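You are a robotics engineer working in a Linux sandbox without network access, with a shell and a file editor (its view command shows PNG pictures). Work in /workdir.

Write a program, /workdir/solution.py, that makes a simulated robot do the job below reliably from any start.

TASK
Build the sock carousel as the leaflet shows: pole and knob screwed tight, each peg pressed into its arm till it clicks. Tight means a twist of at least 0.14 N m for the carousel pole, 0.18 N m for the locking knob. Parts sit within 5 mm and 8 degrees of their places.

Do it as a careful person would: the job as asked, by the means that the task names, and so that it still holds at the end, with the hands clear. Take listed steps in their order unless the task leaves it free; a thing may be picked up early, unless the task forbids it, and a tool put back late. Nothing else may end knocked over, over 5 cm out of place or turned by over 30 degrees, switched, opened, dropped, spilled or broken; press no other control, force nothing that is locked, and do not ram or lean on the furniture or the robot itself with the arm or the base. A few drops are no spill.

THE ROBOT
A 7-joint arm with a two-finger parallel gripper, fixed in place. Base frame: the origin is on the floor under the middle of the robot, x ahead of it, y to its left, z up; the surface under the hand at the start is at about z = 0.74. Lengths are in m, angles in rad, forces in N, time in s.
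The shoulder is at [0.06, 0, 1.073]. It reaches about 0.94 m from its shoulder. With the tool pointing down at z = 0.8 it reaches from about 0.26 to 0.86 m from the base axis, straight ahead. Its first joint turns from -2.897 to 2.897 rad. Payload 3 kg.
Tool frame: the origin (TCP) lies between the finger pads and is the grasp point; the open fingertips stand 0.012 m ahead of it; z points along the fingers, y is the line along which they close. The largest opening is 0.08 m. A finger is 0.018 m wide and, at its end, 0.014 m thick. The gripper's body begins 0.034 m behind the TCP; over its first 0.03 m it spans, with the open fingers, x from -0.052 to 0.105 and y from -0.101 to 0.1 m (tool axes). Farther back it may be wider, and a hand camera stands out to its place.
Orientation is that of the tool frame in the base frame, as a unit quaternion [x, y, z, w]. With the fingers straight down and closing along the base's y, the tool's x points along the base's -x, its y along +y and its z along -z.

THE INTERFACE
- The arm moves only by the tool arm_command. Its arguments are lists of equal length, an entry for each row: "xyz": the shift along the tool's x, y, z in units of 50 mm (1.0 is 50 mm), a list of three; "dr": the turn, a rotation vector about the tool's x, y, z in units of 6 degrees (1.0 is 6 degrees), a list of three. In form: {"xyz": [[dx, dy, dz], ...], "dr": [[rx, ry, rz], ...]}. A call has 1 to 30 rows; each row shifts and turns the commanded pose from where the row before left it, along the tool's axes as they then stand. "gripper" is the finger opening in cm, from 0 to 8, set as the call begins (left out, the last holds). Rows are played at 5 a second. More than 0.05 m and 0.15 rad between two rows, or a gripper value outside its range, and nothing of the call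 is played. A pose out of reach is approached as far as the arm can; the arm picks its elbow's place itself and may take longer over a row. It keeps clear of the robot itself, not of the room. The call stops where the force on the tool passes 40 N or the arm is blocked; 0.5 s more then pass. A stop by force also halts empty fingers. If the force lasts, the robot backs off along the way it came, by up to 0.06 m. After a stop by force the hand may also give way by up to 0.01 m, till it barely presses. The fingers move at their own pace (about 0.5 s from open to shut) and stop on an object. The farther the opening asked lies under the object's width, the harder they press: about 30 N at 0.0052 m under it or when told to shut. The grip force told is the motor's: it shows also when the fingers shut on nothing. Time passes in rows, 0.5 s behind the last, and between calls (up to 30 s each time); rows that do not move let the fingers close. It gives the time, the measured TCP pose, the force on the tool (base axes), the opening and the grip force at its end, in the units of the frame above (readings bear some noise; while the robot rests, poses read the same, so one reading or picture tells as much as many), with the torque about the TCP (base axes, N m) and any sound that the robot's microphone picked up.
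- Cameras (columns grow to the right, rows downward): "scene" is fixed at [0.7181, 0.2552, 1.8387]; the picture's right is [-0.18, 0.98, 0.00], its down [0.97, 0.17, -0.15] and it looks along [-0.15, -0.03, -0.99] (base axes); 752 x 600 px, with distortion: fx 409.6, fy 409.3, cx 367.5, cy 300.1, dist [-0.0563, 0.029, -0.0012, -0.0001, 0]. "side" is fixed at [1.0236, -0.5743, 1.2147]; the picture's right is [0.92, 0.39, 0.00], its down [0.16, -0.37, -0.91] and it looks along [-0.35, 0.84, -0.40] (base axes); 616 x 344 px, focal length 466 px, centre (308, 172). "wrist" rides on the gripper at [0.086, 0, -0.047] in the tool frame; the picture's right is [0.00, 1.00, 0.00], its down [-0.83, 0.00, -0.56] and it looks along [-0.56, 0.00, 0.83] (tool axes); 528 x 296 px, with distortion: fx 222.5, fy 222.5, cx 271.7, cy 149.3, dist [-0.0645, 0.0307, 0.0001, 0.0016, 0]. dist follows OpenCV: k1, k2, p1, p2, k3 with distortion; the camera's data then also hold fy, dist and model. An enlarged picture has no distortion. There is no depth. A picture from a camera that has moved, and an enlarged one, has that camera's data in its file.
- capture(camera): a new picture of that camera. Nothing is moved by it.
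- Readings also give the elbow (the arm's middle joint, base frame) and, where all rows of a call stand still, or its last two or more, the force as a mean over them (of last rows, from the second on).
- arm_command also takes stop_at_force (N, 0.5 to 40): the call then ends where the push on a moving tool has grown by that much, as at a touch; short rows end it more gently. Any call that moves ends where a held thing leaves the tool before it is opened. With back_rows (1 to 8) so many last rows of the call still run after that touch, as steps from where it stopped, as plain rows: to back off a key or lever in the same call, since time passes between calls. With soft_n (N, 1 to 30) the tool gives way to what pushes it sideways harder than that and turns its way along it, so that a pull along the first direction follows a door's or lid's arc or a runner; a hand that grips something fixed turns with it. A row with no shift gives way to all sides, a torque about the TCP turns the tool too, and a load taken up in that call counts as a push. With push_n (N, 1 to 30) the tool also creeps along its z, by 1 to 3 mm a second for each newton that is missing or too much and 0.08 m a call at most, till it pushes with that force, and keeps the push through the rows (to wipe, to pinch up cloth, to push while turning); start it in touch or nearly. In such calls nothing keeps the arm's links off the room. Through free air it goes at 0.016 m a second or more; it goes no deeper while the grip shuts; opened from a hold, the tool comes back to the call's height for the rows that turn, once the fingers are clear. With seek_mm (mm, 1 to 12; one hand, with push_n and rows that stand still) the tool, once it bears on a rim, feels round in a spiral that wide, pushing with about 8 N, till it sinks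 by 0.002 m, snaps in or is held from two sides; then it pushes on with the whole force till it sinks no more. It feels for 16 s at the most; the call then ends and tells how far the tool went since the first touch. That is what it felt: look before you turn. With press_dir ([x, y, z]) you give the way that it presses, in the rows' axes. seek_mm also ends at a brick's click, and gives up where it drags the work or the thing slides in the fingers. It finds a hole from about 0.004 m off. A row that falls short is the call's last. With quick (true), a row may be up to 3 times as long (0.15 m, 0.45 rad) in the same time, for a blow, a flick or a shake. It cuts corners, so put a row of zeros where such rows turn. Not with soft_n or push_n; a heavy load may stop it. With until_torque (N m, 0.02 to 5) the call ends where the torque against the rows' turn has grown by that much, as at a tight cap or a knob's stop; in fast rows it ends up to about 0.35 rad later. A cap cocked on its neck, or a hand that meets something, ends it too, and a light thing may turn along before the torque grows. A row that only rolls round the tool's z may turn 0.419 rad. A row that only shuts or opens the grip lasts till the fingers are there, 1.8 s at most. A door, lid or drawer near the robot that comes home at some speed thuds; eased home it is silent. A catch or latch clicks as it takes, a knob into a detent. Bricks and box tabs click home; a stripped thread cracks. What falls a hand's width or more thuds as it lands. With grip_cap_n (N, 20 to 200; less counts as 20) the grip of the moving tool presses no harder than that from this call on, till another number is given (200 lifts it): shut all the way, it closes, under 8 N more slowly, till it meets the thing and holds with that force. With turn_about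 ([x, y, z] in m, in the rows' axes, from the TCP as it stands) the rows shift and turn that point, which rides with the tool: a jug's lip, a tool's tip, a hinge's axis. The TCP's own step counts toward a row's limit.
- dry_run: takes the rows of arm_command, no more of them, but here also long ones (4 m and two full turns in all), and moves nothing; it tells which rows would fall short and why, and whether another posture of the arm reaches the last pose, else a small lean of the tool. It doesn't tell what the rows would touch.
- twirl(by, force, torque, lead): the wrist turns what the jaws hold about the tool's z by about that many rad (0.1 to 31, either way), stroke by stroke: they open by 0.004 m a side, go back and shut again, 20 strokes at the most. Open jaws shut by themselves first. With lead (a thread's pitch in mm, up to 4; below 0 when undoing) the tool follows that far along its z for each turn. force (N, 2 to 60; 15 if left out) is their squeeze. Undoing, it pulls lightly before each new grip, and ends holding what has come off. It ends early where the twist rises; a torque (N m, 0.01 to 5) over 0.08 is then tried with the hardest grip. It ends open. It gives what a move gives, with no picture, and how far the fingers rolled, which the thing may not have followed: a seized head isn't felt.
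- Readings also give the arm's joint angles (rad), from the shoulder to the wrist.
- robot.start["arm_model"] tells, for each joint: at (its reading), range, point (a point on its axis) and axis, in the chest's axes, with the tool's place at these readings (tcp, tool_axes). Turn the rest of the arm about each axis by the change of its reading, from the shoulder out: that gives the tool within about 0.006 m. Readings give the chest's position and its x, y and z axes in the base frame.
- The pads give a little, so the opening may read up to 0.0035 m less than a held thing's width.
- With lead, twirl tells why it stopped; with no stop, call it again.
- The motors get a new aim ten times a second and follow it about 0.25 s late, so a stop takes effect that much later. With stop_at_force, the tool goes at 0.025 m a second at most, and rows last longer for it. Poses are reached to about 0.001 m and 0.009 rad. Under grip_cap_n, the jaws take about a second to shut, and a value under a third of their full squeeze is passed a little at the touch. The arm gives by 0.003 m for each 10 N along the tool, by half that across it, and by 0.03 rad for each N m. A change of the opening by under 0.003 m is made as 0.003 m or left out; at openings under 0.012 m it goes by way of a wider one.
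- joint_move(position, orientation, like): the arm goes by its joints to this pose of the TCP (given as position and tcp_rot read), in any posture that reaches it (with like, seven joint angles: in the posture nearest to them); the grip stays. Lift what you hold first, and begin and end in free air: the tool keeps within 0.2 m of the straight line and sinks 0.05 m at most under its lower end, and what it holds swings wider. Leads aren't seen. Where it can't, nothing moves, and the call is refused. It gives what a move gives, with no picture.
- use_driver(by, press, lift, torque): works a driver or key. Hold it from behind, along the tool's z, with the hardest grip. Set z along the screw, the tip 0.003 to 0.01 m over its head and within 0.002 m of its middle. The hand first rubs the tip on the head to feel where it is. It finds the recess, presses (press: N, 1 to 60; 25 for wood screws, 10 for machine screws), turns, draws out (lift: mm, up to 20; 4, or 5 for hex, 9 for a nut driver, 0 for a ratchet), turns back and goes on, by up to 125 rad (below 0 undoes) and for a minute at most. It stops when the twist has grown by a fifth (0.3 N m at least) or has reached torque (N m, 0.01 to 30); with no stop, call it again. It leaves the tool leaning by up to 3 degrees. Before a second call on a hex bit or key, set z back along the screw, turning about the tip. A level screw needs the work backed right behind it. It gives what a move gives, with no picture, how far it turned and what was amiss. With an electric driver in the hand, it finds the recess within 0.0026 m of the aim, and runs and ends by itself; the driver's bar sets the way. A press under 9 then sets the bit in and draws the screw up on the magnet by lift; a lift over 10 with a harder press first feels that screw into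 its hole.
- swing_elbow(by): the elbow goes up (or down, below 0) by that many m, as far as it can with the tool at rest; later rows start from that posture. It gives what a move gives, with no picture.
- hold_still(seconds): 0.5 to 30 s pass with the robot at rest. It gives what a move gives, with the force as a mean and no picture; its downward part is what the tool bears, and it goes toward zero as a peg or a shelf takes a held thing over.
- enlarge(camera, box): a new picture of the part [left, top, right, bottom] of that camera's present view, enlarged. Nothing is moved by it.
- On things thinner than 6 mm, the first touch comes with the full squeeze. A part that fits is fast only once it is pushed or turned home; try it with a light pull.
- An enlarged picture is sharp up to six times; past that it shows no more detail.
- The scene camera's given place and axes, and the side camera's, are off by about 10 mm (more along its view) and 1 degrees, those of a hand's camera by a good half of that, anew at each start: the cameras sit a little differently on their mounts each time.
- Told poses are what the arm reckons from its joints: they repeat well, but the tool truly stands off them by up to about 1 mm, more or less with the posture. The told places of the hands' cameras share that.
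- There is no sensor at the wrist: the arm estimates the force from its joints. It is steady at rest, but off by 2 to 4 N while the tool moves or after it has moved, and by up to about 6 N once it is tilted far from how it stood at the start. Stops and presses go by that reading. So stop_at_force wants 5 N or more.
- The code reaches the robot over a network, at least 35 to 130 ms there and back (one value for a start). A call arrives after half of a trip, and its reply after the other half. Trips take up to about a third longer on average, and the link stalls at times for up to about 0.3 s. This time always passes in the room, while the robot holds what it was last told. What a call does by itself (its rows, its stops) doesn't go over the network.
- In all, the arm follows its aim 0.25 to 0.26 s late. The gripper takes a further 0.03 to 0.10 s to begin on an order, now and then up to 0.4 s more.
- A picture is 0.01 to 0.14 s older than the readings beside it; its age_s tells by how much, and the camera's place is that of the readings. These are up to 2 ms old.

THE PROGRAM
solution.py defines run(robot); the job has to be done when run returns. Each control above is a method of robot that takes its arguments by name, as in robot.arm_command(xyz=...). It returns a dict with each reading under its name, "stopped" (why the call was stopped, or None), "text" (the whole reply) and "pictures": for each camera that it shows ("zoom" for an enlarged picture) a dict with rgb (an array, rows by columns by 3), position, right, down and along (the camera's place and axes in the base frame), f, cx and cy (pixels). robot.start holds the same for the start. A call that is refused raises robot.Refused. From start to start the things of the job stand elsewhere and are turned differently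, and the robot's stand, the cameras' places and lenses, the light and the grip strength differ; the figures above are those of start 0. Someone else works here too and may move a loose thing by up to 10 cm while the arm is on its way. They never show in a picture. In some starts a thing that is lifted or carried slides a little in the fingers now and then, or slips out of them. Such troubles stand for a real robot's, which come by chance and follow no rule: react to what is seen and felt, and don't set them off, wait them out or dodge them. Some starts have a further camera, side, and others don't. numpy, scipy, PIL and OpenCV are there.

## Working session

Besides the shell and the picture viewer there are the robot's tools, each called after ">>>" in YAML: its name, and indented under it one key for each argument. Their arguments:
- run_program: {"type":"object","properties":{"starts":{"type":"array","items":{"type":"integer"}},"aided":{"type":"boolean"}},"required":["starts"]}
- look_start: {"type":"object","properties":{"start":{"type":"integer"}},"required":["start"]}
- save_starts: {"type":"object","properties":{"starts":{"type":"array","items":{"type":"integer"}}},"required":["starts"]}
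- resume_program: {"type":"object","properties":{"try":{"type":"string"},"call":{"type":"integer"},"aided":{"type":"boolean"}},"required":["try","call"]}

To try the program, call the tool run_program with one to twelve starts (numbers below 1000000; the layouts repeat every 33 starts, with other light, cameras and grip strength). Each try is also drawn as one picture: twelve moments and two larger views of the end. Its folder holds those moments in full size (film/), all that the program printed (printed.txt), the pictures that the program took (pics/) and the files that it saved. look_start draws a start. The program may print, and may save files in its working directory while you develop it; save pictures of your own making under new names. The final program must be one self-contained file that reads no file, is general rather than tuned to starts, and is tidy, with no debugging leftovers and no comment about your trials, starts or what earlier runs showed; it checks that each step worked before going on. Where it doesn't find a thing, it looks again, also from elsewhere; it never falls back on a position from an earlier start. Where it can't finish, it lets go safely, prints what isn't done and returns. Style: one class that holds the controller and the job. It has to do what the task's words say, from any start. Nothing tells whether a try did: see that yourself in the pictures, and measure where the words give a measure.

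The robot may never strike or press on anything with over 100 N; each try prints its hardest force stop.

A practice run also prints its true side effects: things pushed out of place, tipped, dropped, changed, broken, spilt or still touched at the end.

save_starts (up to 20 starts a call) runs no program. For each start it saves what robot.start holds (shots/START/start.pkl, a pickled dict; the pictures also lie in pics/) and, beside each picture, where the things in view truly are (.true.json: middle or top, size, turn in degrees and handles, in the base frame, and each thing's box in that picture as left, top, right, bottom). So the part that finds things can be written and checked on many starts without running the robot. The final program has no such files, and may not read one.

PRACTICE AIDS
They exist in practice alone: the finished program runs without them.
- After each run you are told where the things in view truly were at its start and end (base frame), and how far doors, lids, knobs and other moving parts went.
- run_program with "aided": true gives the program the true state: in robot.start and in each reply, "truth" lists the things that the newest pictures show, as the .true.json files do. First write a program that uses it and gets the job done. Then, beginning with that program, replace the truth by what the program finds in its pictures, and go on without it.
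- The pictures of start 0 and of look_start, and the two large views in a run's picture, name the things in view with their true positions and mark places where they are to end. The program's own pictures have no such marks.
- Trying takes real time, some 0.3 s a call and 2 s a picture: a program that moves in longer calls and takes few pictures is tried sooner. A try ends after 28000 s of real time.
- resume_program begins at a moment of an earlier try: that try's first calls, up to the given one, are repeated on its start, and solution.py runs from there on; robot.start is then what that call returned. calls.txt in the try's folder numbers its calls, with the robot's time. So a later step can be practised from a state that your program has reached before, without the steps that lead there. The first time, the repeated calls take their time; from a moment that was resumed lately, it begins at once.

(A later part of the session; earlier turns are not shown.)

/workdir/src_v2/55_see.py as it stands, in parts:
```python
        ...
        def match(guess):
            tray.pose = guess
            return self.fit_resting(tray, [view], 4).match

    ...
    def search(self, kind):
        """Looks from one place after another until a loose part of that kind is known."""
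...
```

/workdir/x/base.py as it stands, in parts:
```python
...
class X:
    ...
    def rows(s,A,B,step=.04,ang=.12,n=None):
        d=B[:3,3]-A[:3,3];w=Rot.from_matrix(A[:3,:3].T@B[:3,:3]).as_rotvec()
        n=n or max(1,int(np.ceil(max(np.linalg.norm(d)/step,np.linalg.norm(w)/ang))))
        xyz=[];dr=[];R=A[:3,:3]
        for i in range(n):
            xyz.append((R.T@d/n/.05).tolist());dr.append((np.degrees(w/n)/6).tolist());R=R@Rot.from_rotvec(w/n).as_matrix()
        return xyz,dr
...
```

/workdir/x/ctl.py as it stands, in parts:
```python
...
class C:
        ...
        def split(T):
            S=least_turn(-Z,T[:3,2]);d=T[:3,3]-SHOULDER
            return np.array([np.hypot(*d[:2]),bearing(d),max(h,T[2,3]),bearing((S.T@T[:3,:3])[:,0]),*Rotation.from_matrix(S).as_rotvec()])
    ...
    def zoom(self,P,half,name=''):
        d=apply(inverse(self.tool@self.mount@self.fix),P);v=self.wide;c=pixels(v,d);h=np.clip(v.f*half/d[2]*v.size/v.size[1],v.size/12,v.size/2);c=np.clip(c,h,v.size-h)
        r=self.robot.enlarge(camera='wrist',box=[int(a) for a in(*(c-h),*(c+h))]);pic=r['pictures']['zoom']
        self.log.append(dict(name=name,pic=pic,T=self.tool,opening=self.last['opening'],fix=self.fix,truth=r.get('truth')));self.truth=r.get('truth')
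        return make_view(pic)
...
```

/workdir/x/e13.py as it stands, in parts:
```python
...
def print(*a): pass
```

>>> run_program:
  starts: [56,58,59,60,61,62,90,30,31,32]

```text
start 56: the program ran to its end; ended at 1133 s after 476 calls; force stops 0; side effects: none; picture: runs/056_start56/film.png
truly, at the start (base frame, m): weighted carousel foot middle [0.594, 0.266, 0.761], turned 53.0 degrees; slotted hub middle [0.773, 0.278, 0.76], turned 52.0 degrees; carousel arm middle [0.248, 0.397, 0.755], turned -57.0 degrees; carousel arm middle [0.295, 0.428, 0.755], turned -57.0 degrees; carousel arm middle [0.342, 0.459, 0.755], turned -57.0 degrees; carousel arm middle [0.389, 0.489, 0.755], turned -57.0 degrees; carousel arm middle [0.436, 0.52, 0.755], turned -57.0 degrees; carousel pole middle [0.825, 0.068, 0.759], turned 17.0 degrees; locking knob middle [0.896, 0.028, 0.76], turned -30.0 degrees; swivel peg middle [0.689, 0.048, 0.777], turned -42.0 degrees; swivel peg middle [0.726, 0.014, 0.777], turned -42.0 degrees; swivel peg middle [0.823, -0.112, 0.756], turned 85.0 degrees; swivel peg middle [0.83, -0.008, 0.752], turned 23.0 degrees; swivel peg middle [0.939, -0.025, 0.756], turned -42.0 degrees
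truly, at the end (base frame, m): weighted carousel foot middle [0.595, 0.266, 0.761], turned 41.0 degrees; slotted hub middle [0.595, 0.266, 0.91], turned -159.0 degrees; carousel arm middle [0.599, 0.183, 0.904], turned -87.0 degrees; carousel arm middle [0.519, 0.235, 0.904], turned -158.0 degrees; carousel arm middle [0.641, 0.334, 0.904], turned 57.0 degrees; carousel arm middle [0.544, 0.33, 0.904], turned 128.0 degrees; carousel arm middle [0.674, 0.244, 0.904], turned -15.0 degrees; carousel pole middle [0.595, 0.266, 0.856], turned -42.0 degrees; locking knob middle [0.595, 0.266, 0.933], turned 176.0 degrees; swivel peg middle [0.727, 0.23, 0.885], turned -154.0 degrees; swivel peg middle [0.67, 0.38, 0.885], turned -175.0 degrees; swivel peg middle [0.51, 0.373, 0.885], turned 135.0 degrees; swivel peg middle [0.602, 0.129, 0.885], turned 23.0 degrees; swivel peg middle [0.468, 0.215, 0.885], turned -48.0 degrees
The carousel is built.

start 58: the program ran to its end; ended at 994 s after 451 calls; force stops 0; side effects: none; picture: runs/056_start58/film.png
truly, at the start (base frame, m): weighted carousel foot middle [0.457, 0.372, 0.761], turned -139.0 degrees; slotted hub middle [0.629, 0.327, 0.76], turned -126.0 degrees; carousel arm middle [0.161, 0.48, 0.755], turned -36.0 degrees; carousel arm middle [0.194, 0.525, 0.755], turned -36.0 degrees; carousel arm middle [0.227, 0.571, 0.755], turned -36.0 degrees; carousel arm middle [0.259, 0.616, 0.755], turned -36.0 degrees; carousel arm middle [0.292, 0.662, 0.755], turned -36.0 degrees; carousel pole middle [0.729, 0.165, 0.759], turned -65.0 degrees; locking knob middle [0.705, 0.071, 0.76], turned 14.0 degrees; swivel peg middle [0.534, 0.123, 0.777], turned -41.0 degrees; swivel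 peg middle [0.572, 0.09, 0.777], turned -41.0 degrees; swivel peg middle [0.609, 0.057, 0.777], turned -41.0 degrees; swivel peg middle [0.835, 0.112, 0.756], turned -41.0 degrees; swivel peg middle [0.684, -0.01, 0.777], turned -41.0 degrees; green arm tray middle [0.227, 0.571, 0.746], turned -36.0 degrees
truly, at the end (base frame, m): weighted carousel foot middle [0.457, 0.372, 0.761], turned -140.0 degrees; slotted hub middle [0.457, 0.372, 0.91], turned 151.0 degrees; carousel arm middle [0.397, 0.316, 0.904], turned -136.0 degrees; carousel arm middle [0.385, 0.412, 0.904], turned 151.0 degrees; carousel arm middle [0.492, 0.298, 0.904], turned -64.0 degrees; carousel arm middle [0.473, 0.453, 0.904], turned 79.0 degrees; carousel arm middle [0.538, 0.382, 0.904], turned 7.0 degrees; carousel pole middle [0.457, 0.372, 0.856], turned 9.0 degrees; locking knob middle [0.457, 0.372, 0.933], turned -141.0 degrees; swivel peg middle [0.516, 0.249, 0.885], turned -96.0 degrees; swivel peg middle [0.483, 0.506, 0.885], turned -38.0 degrees; swivel peg middle [0.592, 0.389, 0.885], turned -11.0 degrees; swivel peg middle [0.358, 0.278, 0.885], turned -55.0 degrees; swivel peg middle [0.337, 0.439, 0.885], turned 9.0 degrees
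The carousel is built.

start 59: the program ran to its end; ended at 999 s after 443 calls; force stops 0; side effects: none; picture: runs/056_start59/film.png
truly, at the start (base frame, m): weighted carousel foot middle [0.543, 0.196, 0.761], turned 8.0 degrees; slotted hub middle [0.72, 0.087, 0.764], turned 49.0 degrees; carousel arm middle [0.236, 0.396, 0.755], turned -78.0 degrees; carousel arm middle [0.291, 0.407, 0.755], turned -78.0 degrees; carousel arm middle [0.346, 0.418, 0.755], turned -78.0 degrees; carousel arm middle [0.401, 0.429, 0.755], turned -78.0 degrees; carousel arm middle [0.455, 0.44, 0.755], turned -78.0 degrees; carousel pole middle [0.742, -0.002, 0.759], turned -32.0 degrees; locking knob middle [0.7, -0.056, 0.76], turned -50.0 degrees; swivel peg middle [0.56, -0.03, 0.777], turned -50.0 degrees; swivel peg middle [0.593, -0.068, 0.777], turned -50.0 degrees; swivel peg middle [0.656, -0.184, 0.752], turned 129.0 degrees; swivel peg middle [0.733, -0.135, 0.753], turned 130.0 degrees; swivel peg middle [0.773, -0.072, 0.752], turned -94.0 degrees; green arm tray middle [0.346, 0.418, 0.746], turned -78.0 degrees
truly, at the end (base frame, m): weighted carousel foot middle [0.542, 0.196, 0.761], turned 7.0 degrees; slotted hub middle [0.542, 0.196, 0.91], turned -88.0 degrees; carousel arm middle [0.465, 0.168, 0.904], turned -160.0 degrees; carousel arm middle [0.492, 0.261, 0.904], turned 128.0 degrees; carousel arm middle [0.621, 0.173, 0.904], turned -16.0 degrees; carousel arm middle [0.545, 0.113, 0.904], turned -88.0 degrees; carousel arm middle [0.589, 0.263, 0.904], turned 55.0 degrees; carousel pole middle [0.542, 0.196, 0.856], turned 15.0 degrees; locking knob middle [0.542, 0.196, 0.933], turned 93.0 degrees; swivel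 peg middle [0.673, 0.157, 0.885], turned 95.0 degrees; swivel peg middle [0.621, 0.308, 0.885], turned 169.0 degrees; swivel peg middle [0.414, 0.149, 0.885], turned -50.0 degrees; swivel peg middle [0.459, 0.304, 0.885], turned -112.0 degrees; swivel peg middle [0.547, 0.059, 0.885], turned 25.0 degrees
The carousel is built.

start 60: the program ran to its end; ended at 1601 s after 505 calls; force stops 0; side effects: none; picture: runs/056_start60/film.png
truly, at the start (base frame, m): weighted carousel foot middle [0.586, 0.479, 0.761], turned 24.0 degrees; slotted hub middle [0.804, 0.368, 0.764], turned 45.0 degrees; carousel arm middle [0.288, 0.498, 0.755], turned -35.0 degrees; carousel arm middle [0.32, 0.544, 0.755], turned -35.0 degrees; carousel arm middle [0.352, 0.59, 0.755], turned -35.0 degrees; carousel arm middle [0.384, 0.636, 0.755], turned -35.0 degrees; carousel arm middle [0.416, 0.682, 0.755], turned -35.0 degrees; carousel pole middle [0.867, 0.171, 0.759], turned 44.0 degrees; locking knob middle [0.895, 0.252, 0.76], turned 52.0 degrees; swivel peg middle [0.678, 0.252, 0.777], turned -40.0 degrees; swivel peg middle [0.716, 0.22, 0.777], turned -40.0 degrees; swivel peg middle [0.805, 0.167, 0.752], turned -94.0 degrees; swivel peg middle [0.84, 0.2, 0.752], turned -21.0 degrees; swivel peg middle [0.747, 0.174, 0.752], turned 123.0 degrees; green arm tray middle [0.352, 0.59, 0.746], turned -35.0 degrees
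truly, at the end (base frame, m): weighted carousel foot middle [0.586, 0.478, 0.761], turned 23.0 degrees; slotted hub middle [0.586, 0.478, 0.91], turned 11.0 degrees; carousel arm middle [0.627, 0.407, 0.904], turned -60.0 degrees; carousel arm middle [0.512, 0.513, 0.904], turned 155.0 degrees; carousel arm middle [0.531, 0.417, 0.905], turned -132.0 degrees; carousel arm middle [0.667, 0.495, 0.904], turned 12.0 degrees; carousel arm middle [0.596, 0.56, 0.904], turned 84.0 degrees; carousel pole middle [0.586, 0.478, 0.856], turned -46.0 degrees; locking knob middle [0.586, 0.478, 0.933], turned 178.0 degrees; swivel peg middle [0.602, 0.614, 0.885], turned 9.0 degrees; swivel peg middle [0.72, 0.507, 0.885], turned -157.0 degrees; swivel peg middle [0.462, 0.535, 0.885], turned -130.0 degrees; swivel peg middle [0.654, 0.359, 0.885], turned -149.0 degrees; swivel peg middle [0.677, 0.393, 0.749], turned -108.0 degrees; green peg tray middle [0.82, 0.267, 0.767], turned -40.0 degrees
The carousel is not finished, for the hand does not get at the peg. Still to be fitted: peg.

start 61: the program ran to its end; ended at 1396 s after 536 calls; force stops 0; side effects: none; picture: runs/056_start61/film.png
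truly, at the start (base frame, m): weighted carousel foot middle [0.571, 0.166, 0.761], turned -17.0 degrees; slotted hub middle [0.855, 0.034, 0.764], turned -124.0 degrees; carousel arm middle [0.291, 0.275, 0.755], turned -43.0 degrees; carousel arm middle [0.329, 0.315, 0.755], turned -43.0 degrees; carousel arm middle [0.368, 0.356, 0.755], turned -43.0 degrees; carousel arm middle [0.406, 0.397, 0.755], turned -43.0 degrees; carousel arm middle [0.445, 0.438, 0.755], turned -43.0 degrees; carousel pole middle [0.909, -0.022, 0.759], turned -119.0 degrees; locking knob middle [0.818, -0.071, 0.76], turned 32.0 degrees; swivel peg middle [0.707, -0.014, 0.777], turned -55.0 degrees; swivel peg middle [0.736, -0.055, 0.777], turned -55.0 degrees; swivel peg middle [0.801, -0.2, 0.757], turned 35.0 degrees; swivel peg middle [0.942, -0.096, 0.757], turned 95.0 degrees; swivel peg middle [0.852, -0.165, 0.756], turned 121.0 degrees
truly, at the end (base frame, m): weighted carousel foot middle [0.576, 0.227, 0.761], turned -18.0 degrees; slotted hub middle [0.577, 0.227, 0.91], turned -150.0 degrees; carousel arm middle [0.506, 0.185, 0.904], turned -149.0 degrees; carousel arm middle [0.515, 0.282, 0.904], turned 139.0 degrees; carousel arm middle [0.609, 0.303, 0.904], turned 66.0 degrees; carousel arm middle [0.658, 0.219, 0.904], turned -5.0 degrees; carousel arm middle [0.594, 0.147, 0.904], turned -77.0 degrees; carousel pole middle [0.576, 0.227, 0.856], turned -17.0 degrees; locking knob middle [0.576, 0.227, 0.933], turned -89.0 degrees; swivel peg middle [0.712, 0.215, 0.885], turned -156.0 degrees; swivel peg middle [0.631, 0.352, 0.885], turned 5.0 degrees; swivel peg middle [0.459, 0.158, 0.885], turned -41.0 degrees; swivel peg middle [0.606, 0.094, 0.885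], turned -24.0 degrees; swivel peg middle [0.474, 0.317, 0.885], turned 37.0 degrees
The carousel is built.

start 62: the program ran to its end; ended at 1084 s after 470 calls; force stops 0; side effects: none; picture: runs/056_start62/film.png
truly, at the start (base frame, m): weighted carousel foot middle [0.33, 0.571, 0.761], turned -118.0 degrees; slotted hub middle [0.605, 0.612, 0.764], turned -86.0 degrees; carousel arm middle [0.043, 0.369, 0.755], turned -5.0 degrees; carousel arm middle [0.048, 0.425, 0.755], turned -5.0 degrees; carousel arm middle [0.054, 0.481, 0.755], turned -5.0 degrees; carousel arm middle [0.059, 0.536, 0.755], turned -5.0 degrees; carousel arm middle [0.064, 0.592, 0.755], turned -5.0 degrees; carousel pole middle [0.675, 0.555, 0.759], turned 98.0 degrees; locking knob middle [0.64, 0.483, 0.76], turned -3.0 degrees; swivel peg middle [0.526, 0.398, 0.777], turned -3.0 degrees; swivel peg middle [0.576, 0.396, 0.777], turned -3.0 degrees; swivel peg middle [0.652, 0.415, 0.752], turned 166.0 degrees; swivel peg middle [0.725, 0.43, 0.752], turned 62.0 degrees; swivel peg middle [0.772, 0.538, 0.755], turned -4.0 degrees; green arm tray middle [0.054, 0.481, 0.746], turned -5.0 degrees
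truly, at the end (base frame, m): weighted carousel foot middle [0.331, 0.57, 0.761], turned -128.0 degrees; slotted hub middle [0.331, 0.57, 0.91], turned -56.0 degrees; carousel arm middle [0.375, 0.501, 0.904], turned -57.0 degrees; carousel arm middle [0.279, 0.506, 0.904], turned -129.0 degrees; carousel arm middle [0.41, 0.591, 0.904], turned 15.0 degrees; carousel arm middle [0.254, 0.6, 0.904], turned 158.0 degrees; carousel arm middle [0.335, 0.652, 0.904], turned 87.0 degrees; carousel pole middle [0.331, 0.57, 0.856], turned -10.0 degrees; locking knob middle [0.331, 0.57, 0.933], turned 145.0 degrees; swivel peg middle [0.462, 0.606, 0.885], turned 128.0 degrees; swivel peg middle [0.338, 0.706, 0.885], turned 16.0 degrees; swivel peg middle [0.405, 0.455, 0.885], turned 59.0 degrees; swivel peg middle [0.245, 0.463, 0.885], turned -10.0 degrees; swivel peg middle [0.203, 0.62, 0.885], turned 141.0 degrees
The carousel is built.

start 90: the program ran to its end; ended at 599 s after 271 calls; force stops 0; side effects: none; picture: runs/056_start90/film.png
truly, at the start (base frame, m): weighted carousel foot middle [0.336, 0.514, 0.761], turned 141.0 degrees; slotted hub middle [0.595, 0.539, 0.764], turned -16.0 degrees; carousel arm middle [0.062, 0.436, 0.755], turned 10.0 degrees; carousel arm middle [0.052, 0.491, 0.755], turned 10.0 degrees; carousel arm middle [0.042, 0.546, 0.755], turned 10.0 degrees; carousel arm middle [0.032, 0.601, 0.755], turned 10.0 degrees; carousel arm middle [0.022, 0.656, 0.755], turned 10.0 degrees; carousel pole middle [0.699, 0.383, 0.83], turned -43.0 degrees; locking knob middle [0.61, 0.423, 0.76], turned 166.0 degrees; swivel peg middle [0.496, 0.369, 0.777], turned -16.0 degrees; swivel peg middle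 [0.544, 0.356, 0.777], turned -16.0 degrees; swivel peg middle [0.656, 0.489, 0.752], turned 117.0 degrees; swivel peg middle [0.737, 0.441, 0.757], turned 164.0 degrees; swivel peg middle [0.73, 0.322, 0.755], turned -13.0 degrees; green arm tray middle [0.042, 0.546, 0.746], turned 10.0 degrees
truly, at the end (base frame, m): weighted carousel foot middle [0.336, 0.514, 0.761], turned 141.0 degrees; slotted hub middle [0.414, 0.339, 0.76], turned -36.0 degrees; carousel arm middle [0.062, 0.436, 0.755], turned 10.0 degrees; carousel arm middle [0.482, 0.291, 0.754], turned -35.0 degrees; carousel arm middle [0.389, 0.261, 0.752], turned -108.0 degrees; carousel arm middle [0.021, 0.624, 0.755], turned -150.0 degrees; carousel arm middle [0.229, 0.62, 0.75], turned 122.0 degrees; carousel pole middle [0.336, 0.514, 0.856], turned 121.0 degrees; locking knob middle [0.61, 0.423, 0.76], turned 166.0 degrees; swivel peg middle [0.496, 0.369, 0.777], turned -16.0 degrees; swivel peg middle [0.544, 0.356, 0.777], turned -16.0 degrees; swivel peg middle [0.656, 0.489, 0.752], turned 117.0 degrees; swivel peg middle [0.737, 0.441, 0.757], turned 164.0 degrees; swivel peg middle [0.73, 0.322, 0.755], turned -16.0 degrees; green arm tray middle [0.042, 0.546, 0.746], turned 10.0 degrees; small teal t-shirt middle [0.244, 0.965, 0.777], its own corners (two of the hem, then the upper outer ends) [[0.255, 1.034, 0.742], [0.245, 0.981, 0.741], [0.146, 0.954, 0.741], [0.333, 1.01, 0.745]], the middle of its top edge [0.221, 0.876, 0.741], 20% lying open
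The carousel is not finished, for the hub is not seen in its place. Still to be fitted: arm, arm, arm, knob, peg, peg, peg, peg, peg.

start 30: the program ran to its end; ended at 1097 s after 476 calls; force stops 0; side effects: none; picture: runs/056_start30/film.png
truly, at the start (base frame, m): weighted carousel foot middle [0.564, 0.202, 0.761], turned -91.0 degrees; slotted hub middle [0.772, 0.086, 0.764], turned -44.0 degrees; carousel arm middle [0.325, 0.33, 0.755], turned -49.0 degrees; carousel arm middle [0.368, 0.367, 0.755], turned -49.0 degrees; carousel arm middle [0.41, 0.404, 0.755], turned -49.0 degrees; carousel arm middle [0.452, 0.44, 0.755], turned -49.0 degrees; carousel arm middle [0.494, 0.477, 0.755], turned -49.0 degrees; carousel pole middle [0.822, 0.013, 0.759], turned 173.0 degrees; locking knob middle [0.734, -0.05, 0.76], turned -75.0 degrees; swivel peg middle [0.604, -0.017, 0.777], turned -44.0 degrees; swivel peg middle [0.64, -0.051, 0.777], turned -44.0 degrees; swivel peg middle [0.692, -0.149, 0.757], turned 46.0 degrees; swivel peg middle [0.796, -0.096, 0.752], turned -126.0 degrees; swivel peg middle [0.838, -0.038, 0.752], turned 27.0 degrees; green peg tray middle [0.749, -0.01, 0.767], turned -44.0 degrees; green arm tray middle [0.41, 0.404, 0.746], turned -49.0 degrees
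truly, at the end (base frame, m): weighted carousel foot middle [0.518, 0.165, 0.761], turned -100.0 degrees; slotted hub middle [0.518, 0.165, 0.91], turned -18.0 degrees; carousel arm middle [0.519, 0.083, 0.904], turned -89.0 degrees; carousel arm middle [0.44, 0.14, 0.904], turned -162.0 degrees; carousel arm middle [0.596, 0.141, 0.904], turned -17.0 degrees; carousel arm middle [0.471, 0.233, 0.904], turned 125.0 degrees; carousel arm middle [0.566, 0.232, 0.904], turned 55.0 degrees; carousel pole middle [0.518, 0.165, 0.856], turned 20.0 degrees; locking knob middle [0.518, 0.165, 0.933], turned 168.0 degrees; swivel peg middle [0.597, 0.277, 0.885], turned 22.0 degrees; swivel peg middle [0.648, 0.125, 0.885], turned 11.0 degrees; swivel peg middle [0.388, 0.123, 0.885], turned -81.0 degrees; swivel peg middle [0.52, 0.029, 0.885], turned 6.0 degrees; swivel peg middle [0.439, 0.277, 0.885], turned 25.0 degrees
The carousel is built.

start 31: the program ran to its end; ended at 934 s after 439 calls; force stops 0; side effects: none; picture: runs/056_start31/film.png
truly, at the start (base frame, m): weighted carousel foot middle [0.422, 0.465, 0.761], turned 53.0 degrees; slotted hub middle [0.614, 0.488, 0.76], turned 110.0 degrees; carousel arm middle [0.081, 0.577, 0.755], turned -51.0 degrees; carousel arm middle [0.125, 0.611, 0.755], turned -51.0 degrees; carousel arm middle [0.169, 0.646, 0.755], turned -51.0 degrees; carousel arm middle [0.213, 0.681, 0.755], turned -51.0 degrees; carousel arm middle [0.256, 0.716, 0.755], turned -51.0 degrees; carousel pole middle [0.716, 0.278, 0.759], turned 33.0 degrees; locking knob middle [0.688, 0.212, 0.76], turned -137.0 degrees; swivel peg middle [0.521, 0.241, 0.777], turned -41.0 degrees; swivel peg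 middle [0.558, 0.208, 0.777], turned -41.0 degrees; swivel peg middle [0.596, 0.175, 0.777], turned -41.0 degrees; swivel peg middle [0.763, 0.188, 0.757], turned 139.0 degrees; swivel peg middle [0.63, 0.24, 0.752], turned 105.0 degrees; green arm tray middle [0.169, 0.646, 0.746], turned -51.0 degrees
truly, at the end (base frame, m): weighted carousel foot middle [0.422, 0.465, 0.761], turned 53.0 degrees; slotted hub middle [0.422, 0.465, 0.91], turned 154.0 degrees; carousel arm middle [0.365, 0.405, 0.904], turned -133.0 degrees; carousel arm middle [0.46, 0.392, 0.904], turned -62.0 degrees; carousel arm middle [0.434, 0.546, 0.904], turned 82.0 degrees; carousel arm middle [0.503, 0.479, 0.904], turned 10.0 degrees; carousel arm middle [0.348, 0.501, 0.904], turned 154.0 degrees; carousel pole middle [0.422, 0.465, 0.856], turned 0.0 degrees; locking knob middle [0.422, 0.465, 0.933], turned -35.0 degrees; swivel peg middle [0.299, 0.525, 0.885], turned -37.0 degrees; swivel peg middle [0.556, 0.488, 0.885], turned -14.0 degrees; swivel peg middle [0.442, 0.6, 0.885], turned 164.0 degrees; swivel peg middle [0.486, 0.344, 0.885], turned 21.0 degrees; swivel peg middle [0.328, 0.366, 0.885], turned -24.0 degrees
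The carousel is built.

start 32: the program ran to its end; ended at 940 s after 428 calls; force stops 0; side effects: none; picture: runs/056_start32/film.png
truly, at the start (base frame, m): weighted carousel foot middle [0.332, 0.493, 0.761], turned -168.0 degrees; slotted hub middle [0.562, 0.423, 0.764], turned -32.0 degrees; carousel arm middle [0.046, 0.539, 0.755], turned -27.0 degrees; carousel arm middle [0.071, 0.589, 0.755], turned -27.0 degrees; carousel arm middle [0.097, 0.639, 0.755], turned -27.0 degrees; carousel arm middle [0.122, 0.689, 0.755], turned -27.0 degrees; carousel arm middle [0.147, 0.739, 0.755], turned -27.0 degrees; carousel pole middle [0.672, 0.372, 0.83], turned -32.0 degrees; locking knob middle [0.589, 0.267, 0.76], turned -4.0 degrees; swivel peg middle [0.42, 0.288, 0.777], turned -32.0 degrees; swivel peg middle [0.462, 0.261, 0.777], turned -32.0 degrees; swivel peg middle [0.634, 0.338, 0.752], turned 98.0 degrees; swivel peg middle [0.677, 0.239, 0.749], turned -43.0 degrees; swivel peg middle [0.673, 0.18, 0.749], turned 179.0 degrees; green peg tray middle [0.56, 0.324, 0.767], turned -32.0 degrees
truly, at the end (base frame, m): weighted carousel foot middle [0.332, 0.493, 0.761], turned -170.0 degrees; slotted hub middle [0.332, 0.493, 0.91], turned 98.0 degrees; carousel arm middle [0.389, 0.434, 0.904], turned -46.0 degrees; carousel arm middle [0.321, 0.575, 0.904], turned 98.0 degrees; carousel arm middle [0.407, 0.528, 0.904], turned 25.0 degrees; carousel arm middle [0.294, 0.42, 0.904], turned -118.0 degrees; carousel arm middle [0.251, 0.507, 0.904], turned 170.0 degrees; carousel pole middle [0.332, 0.493, 0.856], turned 132.0 degrees; locking knob middle [0.332, 0.493, 0.933], turned 178.0 degrees; swivel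 peg middle [0.456, 0.552, 0.885], turned 43.0 degrees; swivel peg middle [0.313, 0.629, 0.885], turned -114.0 degrees; swivel peg middle [0.427, 0.394, 0.885], turned 9.0 degrees; swivel peg middle [0.268, 0.372, 0.885], turned 38.0 degrees; swivel peg middle [0.197, 0.516, 0.885], turned 118.0 degrees
The carousel is built.
```

View /workdir/runs/056_start90/film.png

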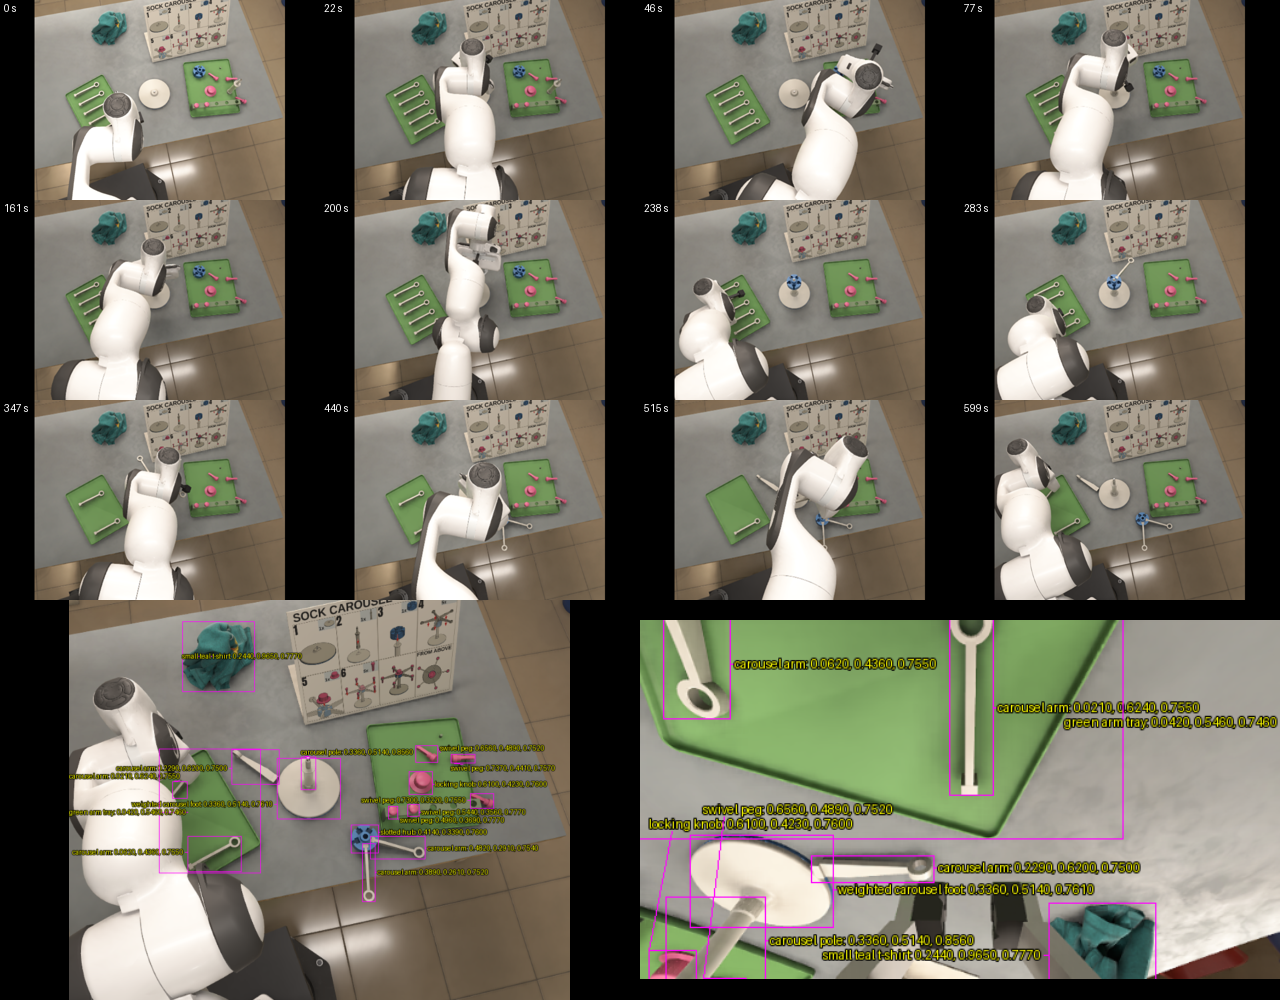

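```bash
cd /workdir && cat > pv.py <<'E'
import cv2,glob,numpy as np,sys
run=sys.argv[1];lo,hi=int(sys.argv[2]),int(sys.argv[3]);step=int(sys.argv[4]) if len(sys.argv)>4 else 1
fs=[f for f in sorted(glob.glob(f'/workdir/runs/{run}/pics/*zoom.png')) if lo<=int(f[-12:-9])<=hi][::step][:20]
ims=[]
for f in fs:
    im=cv2.resize(cv2.imread(f),(400,224),interpolation=cv2.INTER_AREA);cv2.putText(im,f[-12:-9],(3,16),0,.6,(0,255,255),2);ims.append(im)
ims+=[ims[0]*0]*(-len(ims)%4)
cv2.imwrite('/workdir/v/a.png',np.vstack([np.hstack(ims[k:k+4]) for k in range(0,len(ims),4)]))
E
ls runs/056_start90/pics | grep zoom.png | cut -c1-3 | tr '\n' ' '; ls runs/056_start90/pics | grep -v zoom | head; sed -n 75,140p runs/056_start90/calls.txt | awk '{printf "%s %s %s; ", $1,$2,substr($4,1,3)}'
```

```text
003 006 008 011 013 016 018 021 024 028 038 039 041 042 048 052 064 075 095 105 107 115 119 125 129 130 132 133 144 148 156 157 159 160 167 170 178 181 182 184 185 197 200 204 206 215 223 226 230 233 236 238 250 257 260 263 266 269 271 280 286 288 292 294 297 299 000_scene.json
000_scene.png
000_side.json
000_side.png
000_wrist.json
000_wrist.png
75 198.5 arm; 76 199.7 arm; 77 202.6 arm; 78 205.6 arm; 79 205.7 enl; 80 208.3 arm; 81 209.1 arm; 82 212.1 arm; 83 213.1 arm; 84 216.1 arm; 85 222.6 arm; 86 223.9 arm; 87 224.0 enl; 88 224.9 arm; 89 225.1 enl; 90 225.9 arm; 91 226.7 arm; 92 227.5 arm; 93 228.3 arm; 94 231.6 arm; 95 232.6 arm; 96 233.8 arm; 97 234.0 enl; 98 235.4 arm; 99 238.4 arm; 100 238.5 enl; 101 240.0 arm; 102 243.0 arm; 103 244.0 arm; 104 247.0 arm; 105 250.7 arm; 106 250.8 enl; 107 252.7 arm; 108 254.1 arm; 109 254.2 enl; 110 254.3 enl; 111 255.2 arm; 112 255.3 enl; 113 255.4 enl; 114 256.2 arm; 115 257.1 arm; 116 257.9 arm; 117 258.7 arm; 118 260.0 arm; 119 264.8 arm; 120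 265.6 arm; 121 266.4 arm; 122 267.6 arm; 123 267.7 enl; 124 269.2 arm; 125 276.1 arm; 126 278.6 arm; 127 278.7 enl; 128 280.3 arm; 129 283.2 arm; 130 284.2 arm; 131 287.2 arm; 132 292.0 arm; 133 293.4 arm; 134 293.5 enl; 135 293.6 enl; 136 294.5 arm; 137 294.6 enl; 138 294.7 enl; 139 295.6 arm; 140 296.3 arm; 
```

```bash
cd /workdir && python3 pv.py 056_start90 144 240; sed -n 141,225p runs/056_start90/calls.txt | awk '{printf "%s %s %s; ", $1,$2,substr($4,1,3)}'
```

```text
141 298.4 arm; 142 299.4 arm; 143 300.6 arm; 144 300.7 enl; 145 302.3 arm; 146 306.9 arm; 147 307.0 enl; 148 308.3 arm; 149 309.0 arm; 150 312.0 arm; 151 313.0 arm; 152 316.0 arm; 153 319.9 arm; 154 320.0 enl; 155 321.9 arm; 156 323.3 arm; 157 323.4 enl; 158 323.5 enl; 159 324.4 arm; 160 324.4 enl; 161 324.6 enl; 162 325.4 arm; 163 326.2 arm; 164 327.0 arm; 165 328.2 arm; 166 347.0 arm; 167 350.0 arm; 168 351.8 arm; 169 353.2 arm; 170 354.3 joi; 171 355.4 arm; 172 355.5 enl; 173 362.4 arm; 174 363.4 arm; 175 363.4 enl; 176 364.9 arm; 177 371.7 arm; 178 371.8 enl; 179 377.4 arm; 180 377.5 enl; 181 379.0 arm; 182 393.9 arm; 183 396.5 arm; 184 397.3 arm; 185 398.5 arm; 186 399.7 arm; 187 400.9 arm; 188 401.0 enl; 189 402.3 arm; 190 405.3 arm; 191 406.3 arm; 192 409.3 arm; 193 416.1 arm; 194 418.1 arm; 195 418.2 enl; 196 425.0 arm; 197 426.4 arm; 198 426.5 enl; 199 427.9 arm; 200 434.7 arm; 201 435.5 arm; 202 435.6 enl; 203 439.6 arm; 204 439.7 enl; 205 441.2 arm; 206 444.4 arm; 207 444.4 enl; 208 446.4 arm; 209 446.5 enl; 210 448.1 arm; 211 463.7 arm; 212 470.3 arm; 213 475.1 arm; 214 477.4 arm; 215 478.4 arm; 216 479.6 arm; 217 481.9 arm; 218 488.6 arm; 219 488.7 enl; 220 492.6 arm; 221 495.6 arm; 222 496.6 arm; 223 499.6 arm; 224 506.4 arm; 225 512.4 arm; 
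```

View /workdir/v/a.png

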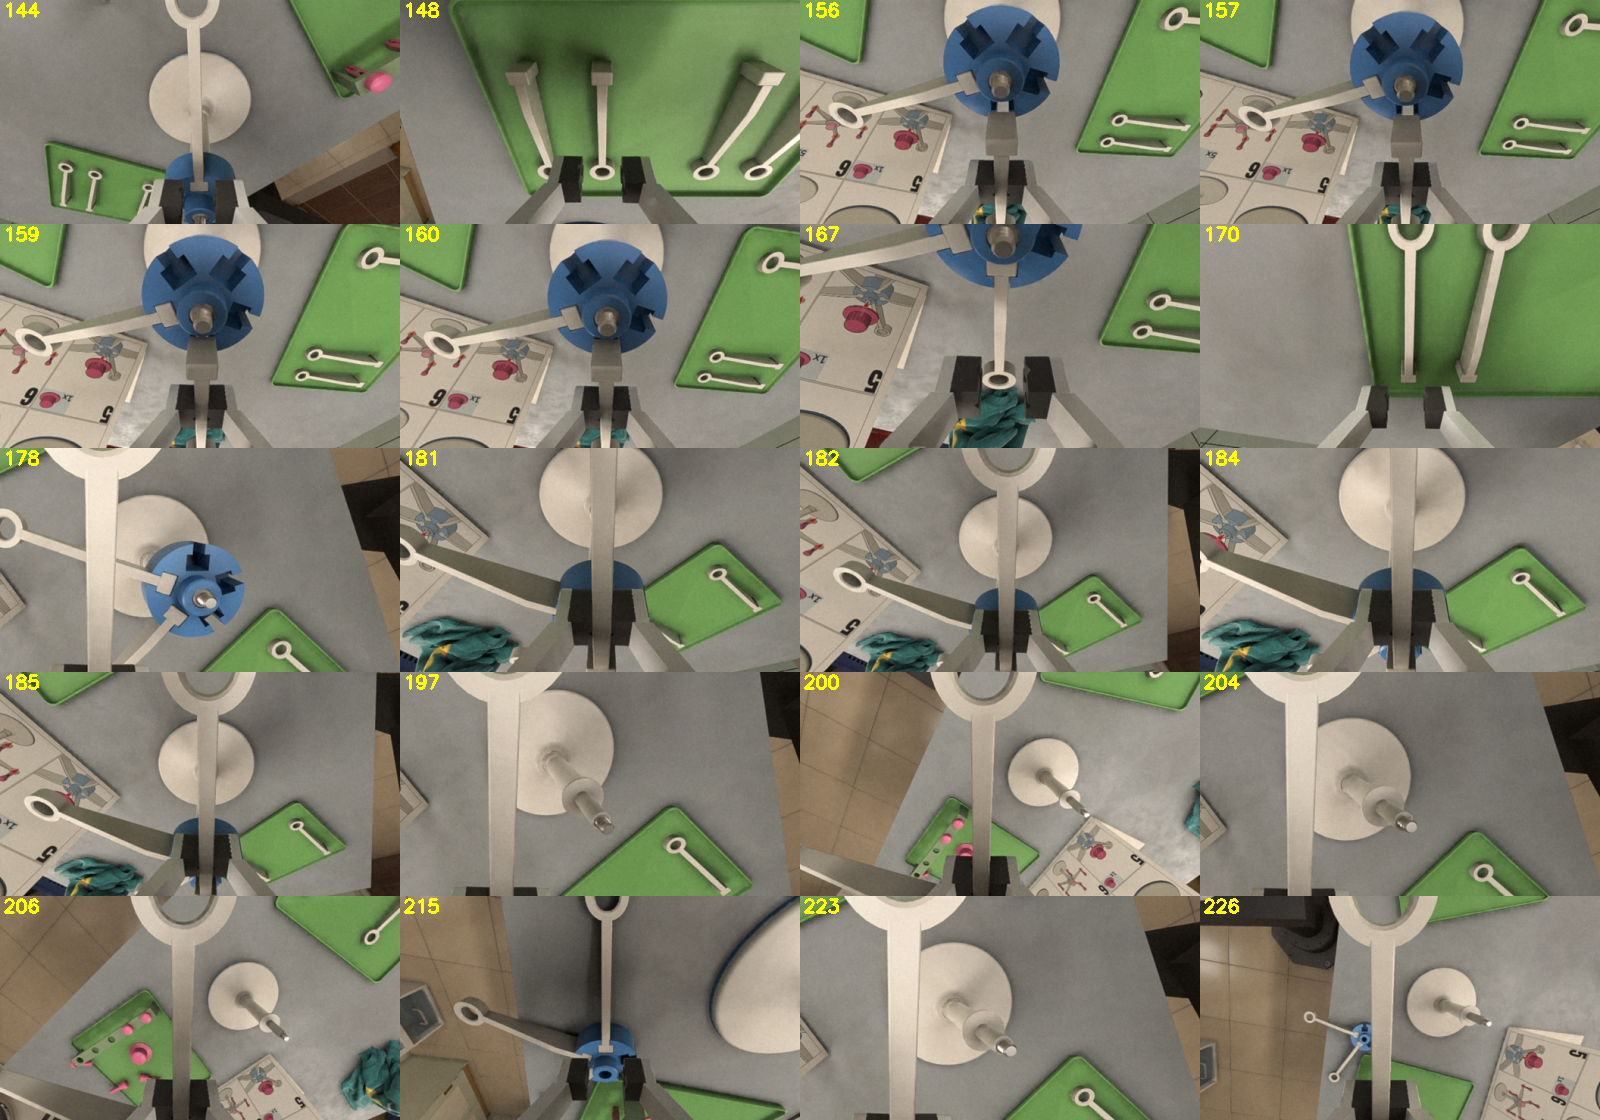

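```bash
cd /workdir && cp solution.py /tmp/final_v2.py && cat > solution.py <<'E'
def run(robot):
    print(robot.start['text'])
    for cam in ('scene','side'):
        p=robot.capture(camera=cam)['pictures'][cam]
        import numpy as np
        d=np.array([.336,.514,.92])-p['position'];z=d@p['along'];u=p['cx']+p['f']*(d@p['right'])/z;v=p['cy']+p['f']*(d@p['down'])/z
        robot.enlarge(camera=cam,box=[int(u-55),int(v-35),int(u+55),int(v+35)])
    robot.capture(camera='wrist')
E
cat > /tmp/t.py <<'E'
import glob,re,numpy as np
from collections import Counter
C=Counter();rows=[]
for f in sorted(glob.glob('runs/0[3-5]*/debug.txt')):
    txt=open(f).read()
    for blk in re.split(r'^@ ',txt,flags=re.M):
        if not re.match(r'\d+ advance arm 0',blk) or '> insert' not in blk: continue
        p=re.findall(r'plan arm .*slant (\d+) .*in_hand \[(.*?)\]',blk)
        if not p: continue
        ih=np.array(p[-1][1].split(),float);key=(int(np.sign(ih[0])),int(round(abs(ih[0])/10)*10),int(p[-1][0])*int(np.sign(ih[2]-14)),'view_from 0.17' in blk)
        m=re.search(r'first touch: (\[.*?\]) (.*)',blk);C[key,bool(m)]+=1
        if m: rows.append((f.split('/')[1],key,m.group(1),m.group(2)[18:70],'ERR' if '\n! ' in blk else ''))
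for k in sorted({k for k,_ in C}): print(k,C[k,False],C[k,True])
for r in rows[-45:]: print(*r)
E
python3 /tmp/t.py
```

```text
(-1, 50, 0, True) 137 52
(1, 40, 15, False) 60 4
(1, 50, 0, False) 57 8
(1, 50, 6, False) 2 1
035_start73 (-1, 50, 0, True) [-0.0024, 0.0014, -0.0221] it sank and bears again, or is held from two sides;  
035_start76 (-1, 50, 0, True) [-0.001, 0.0, -0.022] it sank and bears again, or is held from two sides;  
036_start74 (-1, 50, 0, True) [-0.0007, -0.001, -0.0222] it sank and bears again, or is held from two sides;  
036_start74 (-1, 50, 0, True) [-0.0001, -0.0024, -0.0223] it sank and bears again, or is held from two sides;  
036_start75 (-1, 50, 0, True) [0.0003, 0.0017, -0.0221] it sank and bears again, or is held from two sides;  
036_start77 (-1, 50, 0, True) [-0.0012, -0.002, -0.0221] it sank and bears again, or is held from two sides;  
036_start79 (-1, 50, 0, True) [-0.0002, -0.003, -0.0219] it sank and bears again, or is held from two sides;  
036_start80 (1, 40, 15, False) [0.0001, -0.0011, -0.022] it sank and bears again, or is held from two sides;  
036_start81 (-1, 50, 0, True) [0.001, -0.0018, -0.0224] it sank and bears again, or is held from two sides;  
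038_start100 (-1, 50, 0, True) [0.0036, -0.0013, -0.016] it sank and bears again, or is held from two sides;  
038_start101 (-1, 50, 0, True) [0.001, 0.0007, -0.0223] it sank and bears again, or is held from two sides;  
038_start101 (-1, 50, 0, True) [-0.0003, -0.0006, -0.0222] it sank and bears again, or is held from two sides;  
038_start101 (1, 50, 0, False) [0.0001, -0.002, -0.0211] it sank and bears again, or is held from two sides;  
038_start103 (-1, 50, 0, True) [-0.0025, -0.002, -0.0224] it sank and bears again, or is held from two sides;  
038_start103 (-1, 50, 0, True) [-0.0019, -0.0005, -0.0219] it sank and bears again, or is held from two sides;  
038_start105 (-1, 50, 0, True) [0.0011, 0.001, -0.0227] it sank and bears again, or is held from two sides;  
038_start82 (-1, 50, 0, True) [-0.0012, 0.0, -0.0224] it sank and bears again, or is held from two sides;  
038_start83 (-1, 50, 0, True) [-0.0001, -0.0005, -0.0222] it sank and bears again, or is held from two sides;  
038_start85 (-1, 50, 0, True) [0.0017, 0.0002, -0.0226] it sank and bears again, or is held from two sides;  
038_start85 (-1, 50, 0, True) [-0.0006, 0.0001, -0.0211] it sank and bears again, or is held from two sides;  
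038_start99 (1, 40, 15, False) [0.0007, 0.0006, -0.022] it sank and bears again, or is held from two sides;  
038_start99 (-1, 50, 0, True) [-0.0006, -0.0009, -0.0219] it sank and bears again, or is held from two sides;  
039_start102 (-1, 50, 0, True) [-0.0006, -0.0022, -0.0222] it sank and bears again, or is held from two sides;  
039_start107 (1, 40, 15, False) [-0.0002, 0.0023, -0.0218] it sank and bears again, or is held from two sides;  
039_start107 (-1, 50, 0, True) [0.0005, -0.0001, -0.0222] it sank and bears again, or is held from two sides;  
039_start109 (1, 50, 0, False) [-0.0028, 0.0009, -0.0223] it sank and bears again, or is held from two sides;  
039_start109 (-1, 50, 0, True) [-0.0002, -0.0002, -0.0224] it sank and bears again, or is held from two sides;  
039_start109 (1, 40, 15, False) [-0.0005, 0.0003, -0.0219] it sank and bears again, or is held from two sides;  
039_start110 (-1, 50, 0, True) [0.0009, -0.0018, -0.0221] it sank and bears again, or is held from two sides;  
039_start111 (1, 50, 0, False) [0.0011, -0.0014, -0.0229] it sank and bears again, or is held from two sides;  
039_start111 (1, 50, 0, False) [-0.0027, 0.0004, -0.0211] it sank and bears again, or is held from two sides;  
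039_start112 (-1, 50, 0, True) [0.0003, -0.0013, -0.0221] it sank and bears again, or is held from two sides;  
049_start114 (-1, 50, 0, True) [-0.0023, -0.0003, -0.022] it sank and bears again, or is held from two sides;  
049_start115 (-1, 50, 0, True) [0.0008, 0.0005, -0.0219] it sank and bears again, or is held from two sides;  
049_start116 (-1, 50, 0, True) [-0.0007, -0.0002, -0.0217] it sank and bears again, or is held from two sides;  
049_start117 (-1, 50, 0, True) [-0.0012, -0.0004, -0.0221] it sank and bears again, or is held from two sides;  
049_start117 (-1, 50, 0, True) [-0.0019, -0.0014, -0.0221] it sank and bears again, or is held from two sides;  
049_start118 (-1, 50, 0, True) [-0.0025, -0.0003, -0.0219] it sank and bears again, or is held from two sides;  
049_start134 (-1, 50, 0, True) [0.0015, -0.0018, -0.0221] it sank and bears again, or is held from two sides;  
049_start134 (-1, 50, 0, True) [-0.0019, -0.0015, -0.022] it sank and bears again, or is held from two sides;  
049_start135 (1, 50, 0, False) [-0.0024, 0.0006, -0.0221] it sank and bears again, or is held from two sides;  
049_start135 (-1, 50, 0, True) [-0.0012, -0.0005, -0.0221] it sank and bears again, or is held from two sides;  
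053_start54 (-1, 50, 0, True) [0.0008, 0.0006, -0.0223] it sank and bears again, or is held from two sides;  
053_start54 (-1, 50, 0, True) [-0.0021, -0.0002, -0.0221] it sank and bears again, or is held from two sides;  
053_start57 (-1, 50, 0, True) [-0.0003, 0.0006, -0.0222] it sank and bears again, or is held from two sides;  
```

>>> resume_program:
  try: "056_start90"
  call: 166

```text
start 90: the program ran to its end; ended at 348 s after 5 calls; force stops 0; side effects: carousel arm is still touched; picture: runs/057_start90/film.png
truly, at the start (base frame, m): weighted carousel foot middle [0.336, 0.514, 0.761], turned 141.0 degrees; slotted hub middle [0.595, 0.539, 0.764], turned -16.0 degrees; carousel arm middle [0.062, 0.436, 0.755], turned 10.0 degrees; carousel arm middle [0.052, 0.491, 0.755], turned 10.0 degrees; carousel arm middle [0.042, 0.546, 0.755], turned 10.0 degrees; carousel arm middle [0.032, 0.601, 0.755], turned 10.0 degrees; carousel arm middle [0.022, 0.656, 0.755], turned 10.0 degrees; carousel pole middle [0.699, 0.383, 0.83], turned -43.0 degrees; locking knob middle [0.61, 0.423, 0.76], turned 166.0 degrees; swivel peg middle [0.496, 0.369, 0.777], turned -16.0 degrees; swivel peg middle [0.544, 0.356, 0.777], turned -16.0 degrees; swivel peg middle [0.656, 0.489, 0.752], turned 117.0 degrees; swivel peg middle [0.737, 0.441, 0.757], turned 164.0 degrees; swivel peg middle [0.73, 0.322, 0.755], turned -13.0 degrees; green arm tray middle [0.042, 0.546, 0.746], turned 10.0 degrees
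truly, at the end (base frame, m): weighted carousel foot middle [0.336, 0.514, 0.761], turned 141.0 degrees; slotted hub middle [0.336, 0.514, 0.91], turned 97.0 degrees; carousel arm middle [0.062, 0.436, 0.755], turned 10.0 degrees; carousel arm middle [0.326, 0.596, 0.903], turned 97.0 degrees; carousel arm middle [0.41, 0.549, 0.902], turned 25.0 degrees; carousel arm middle [0.032, 0.601, 0.755], turned 10.0 degrees; carousel arm middle [0.394, 0.455, 0.904], turned -44.0 degrees; carousel pole middle [0.336, 0.514, 0.856], turned 121.0 degrees; locking knob middle [0.61, 0.423, 0.76], turned 166.0 degrees; swivel peg middle [0.496, 0.369, 0.777], turned -16.0 degrees; swivel peg middle [0.544, 0.356, 0.777], turned -16.0 degrees; swivel peg middle [0.656, 0.489, 0.752], turned 117.0 degrees; swivel peg middle [0.737, 0.441, 0.757], turned 164.0 degrees; swivel peg middle [0.73, 0.322, 0.755], turned -16.0 degrees; green peg tray middle [0.621, 0.443, 0.767], turned -16.0 degrees; leaflet middle [0.61, 0.754, 0.873], turned -6.0 degrees
time_s: 347.0
position: [0.3716, 0.4771, 0.9081]
tcp_rot: [0.929, -0.371, -0.004, -0.003]
wrist_force: [8.4, 2.0, 5.7]
mean force: [-0.05, 0.54, 6.08]
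wrist_torque: [0.0, 0.09, -0.54]
opening: 0.007
grasp_force: 25.8
joint angles: [0.888, 0.288, 0.103, 2.145, -0.031, 0.705, -1.372]
elbow: [0.16, 0.1359, 1.3531]
joints allow a turn about the tool's z of: [4.189, -2.793]
the tool went since the first touch: [-0.0034, -0.0049, -0.0003]
chest position: [0.0001, -0.0002, 1.0729]
chest axes: [[1.0, 0.0, -0.0001], [0.0, 1.0, 0.0001], [0.0001, -0.0001, 1.0]]
```

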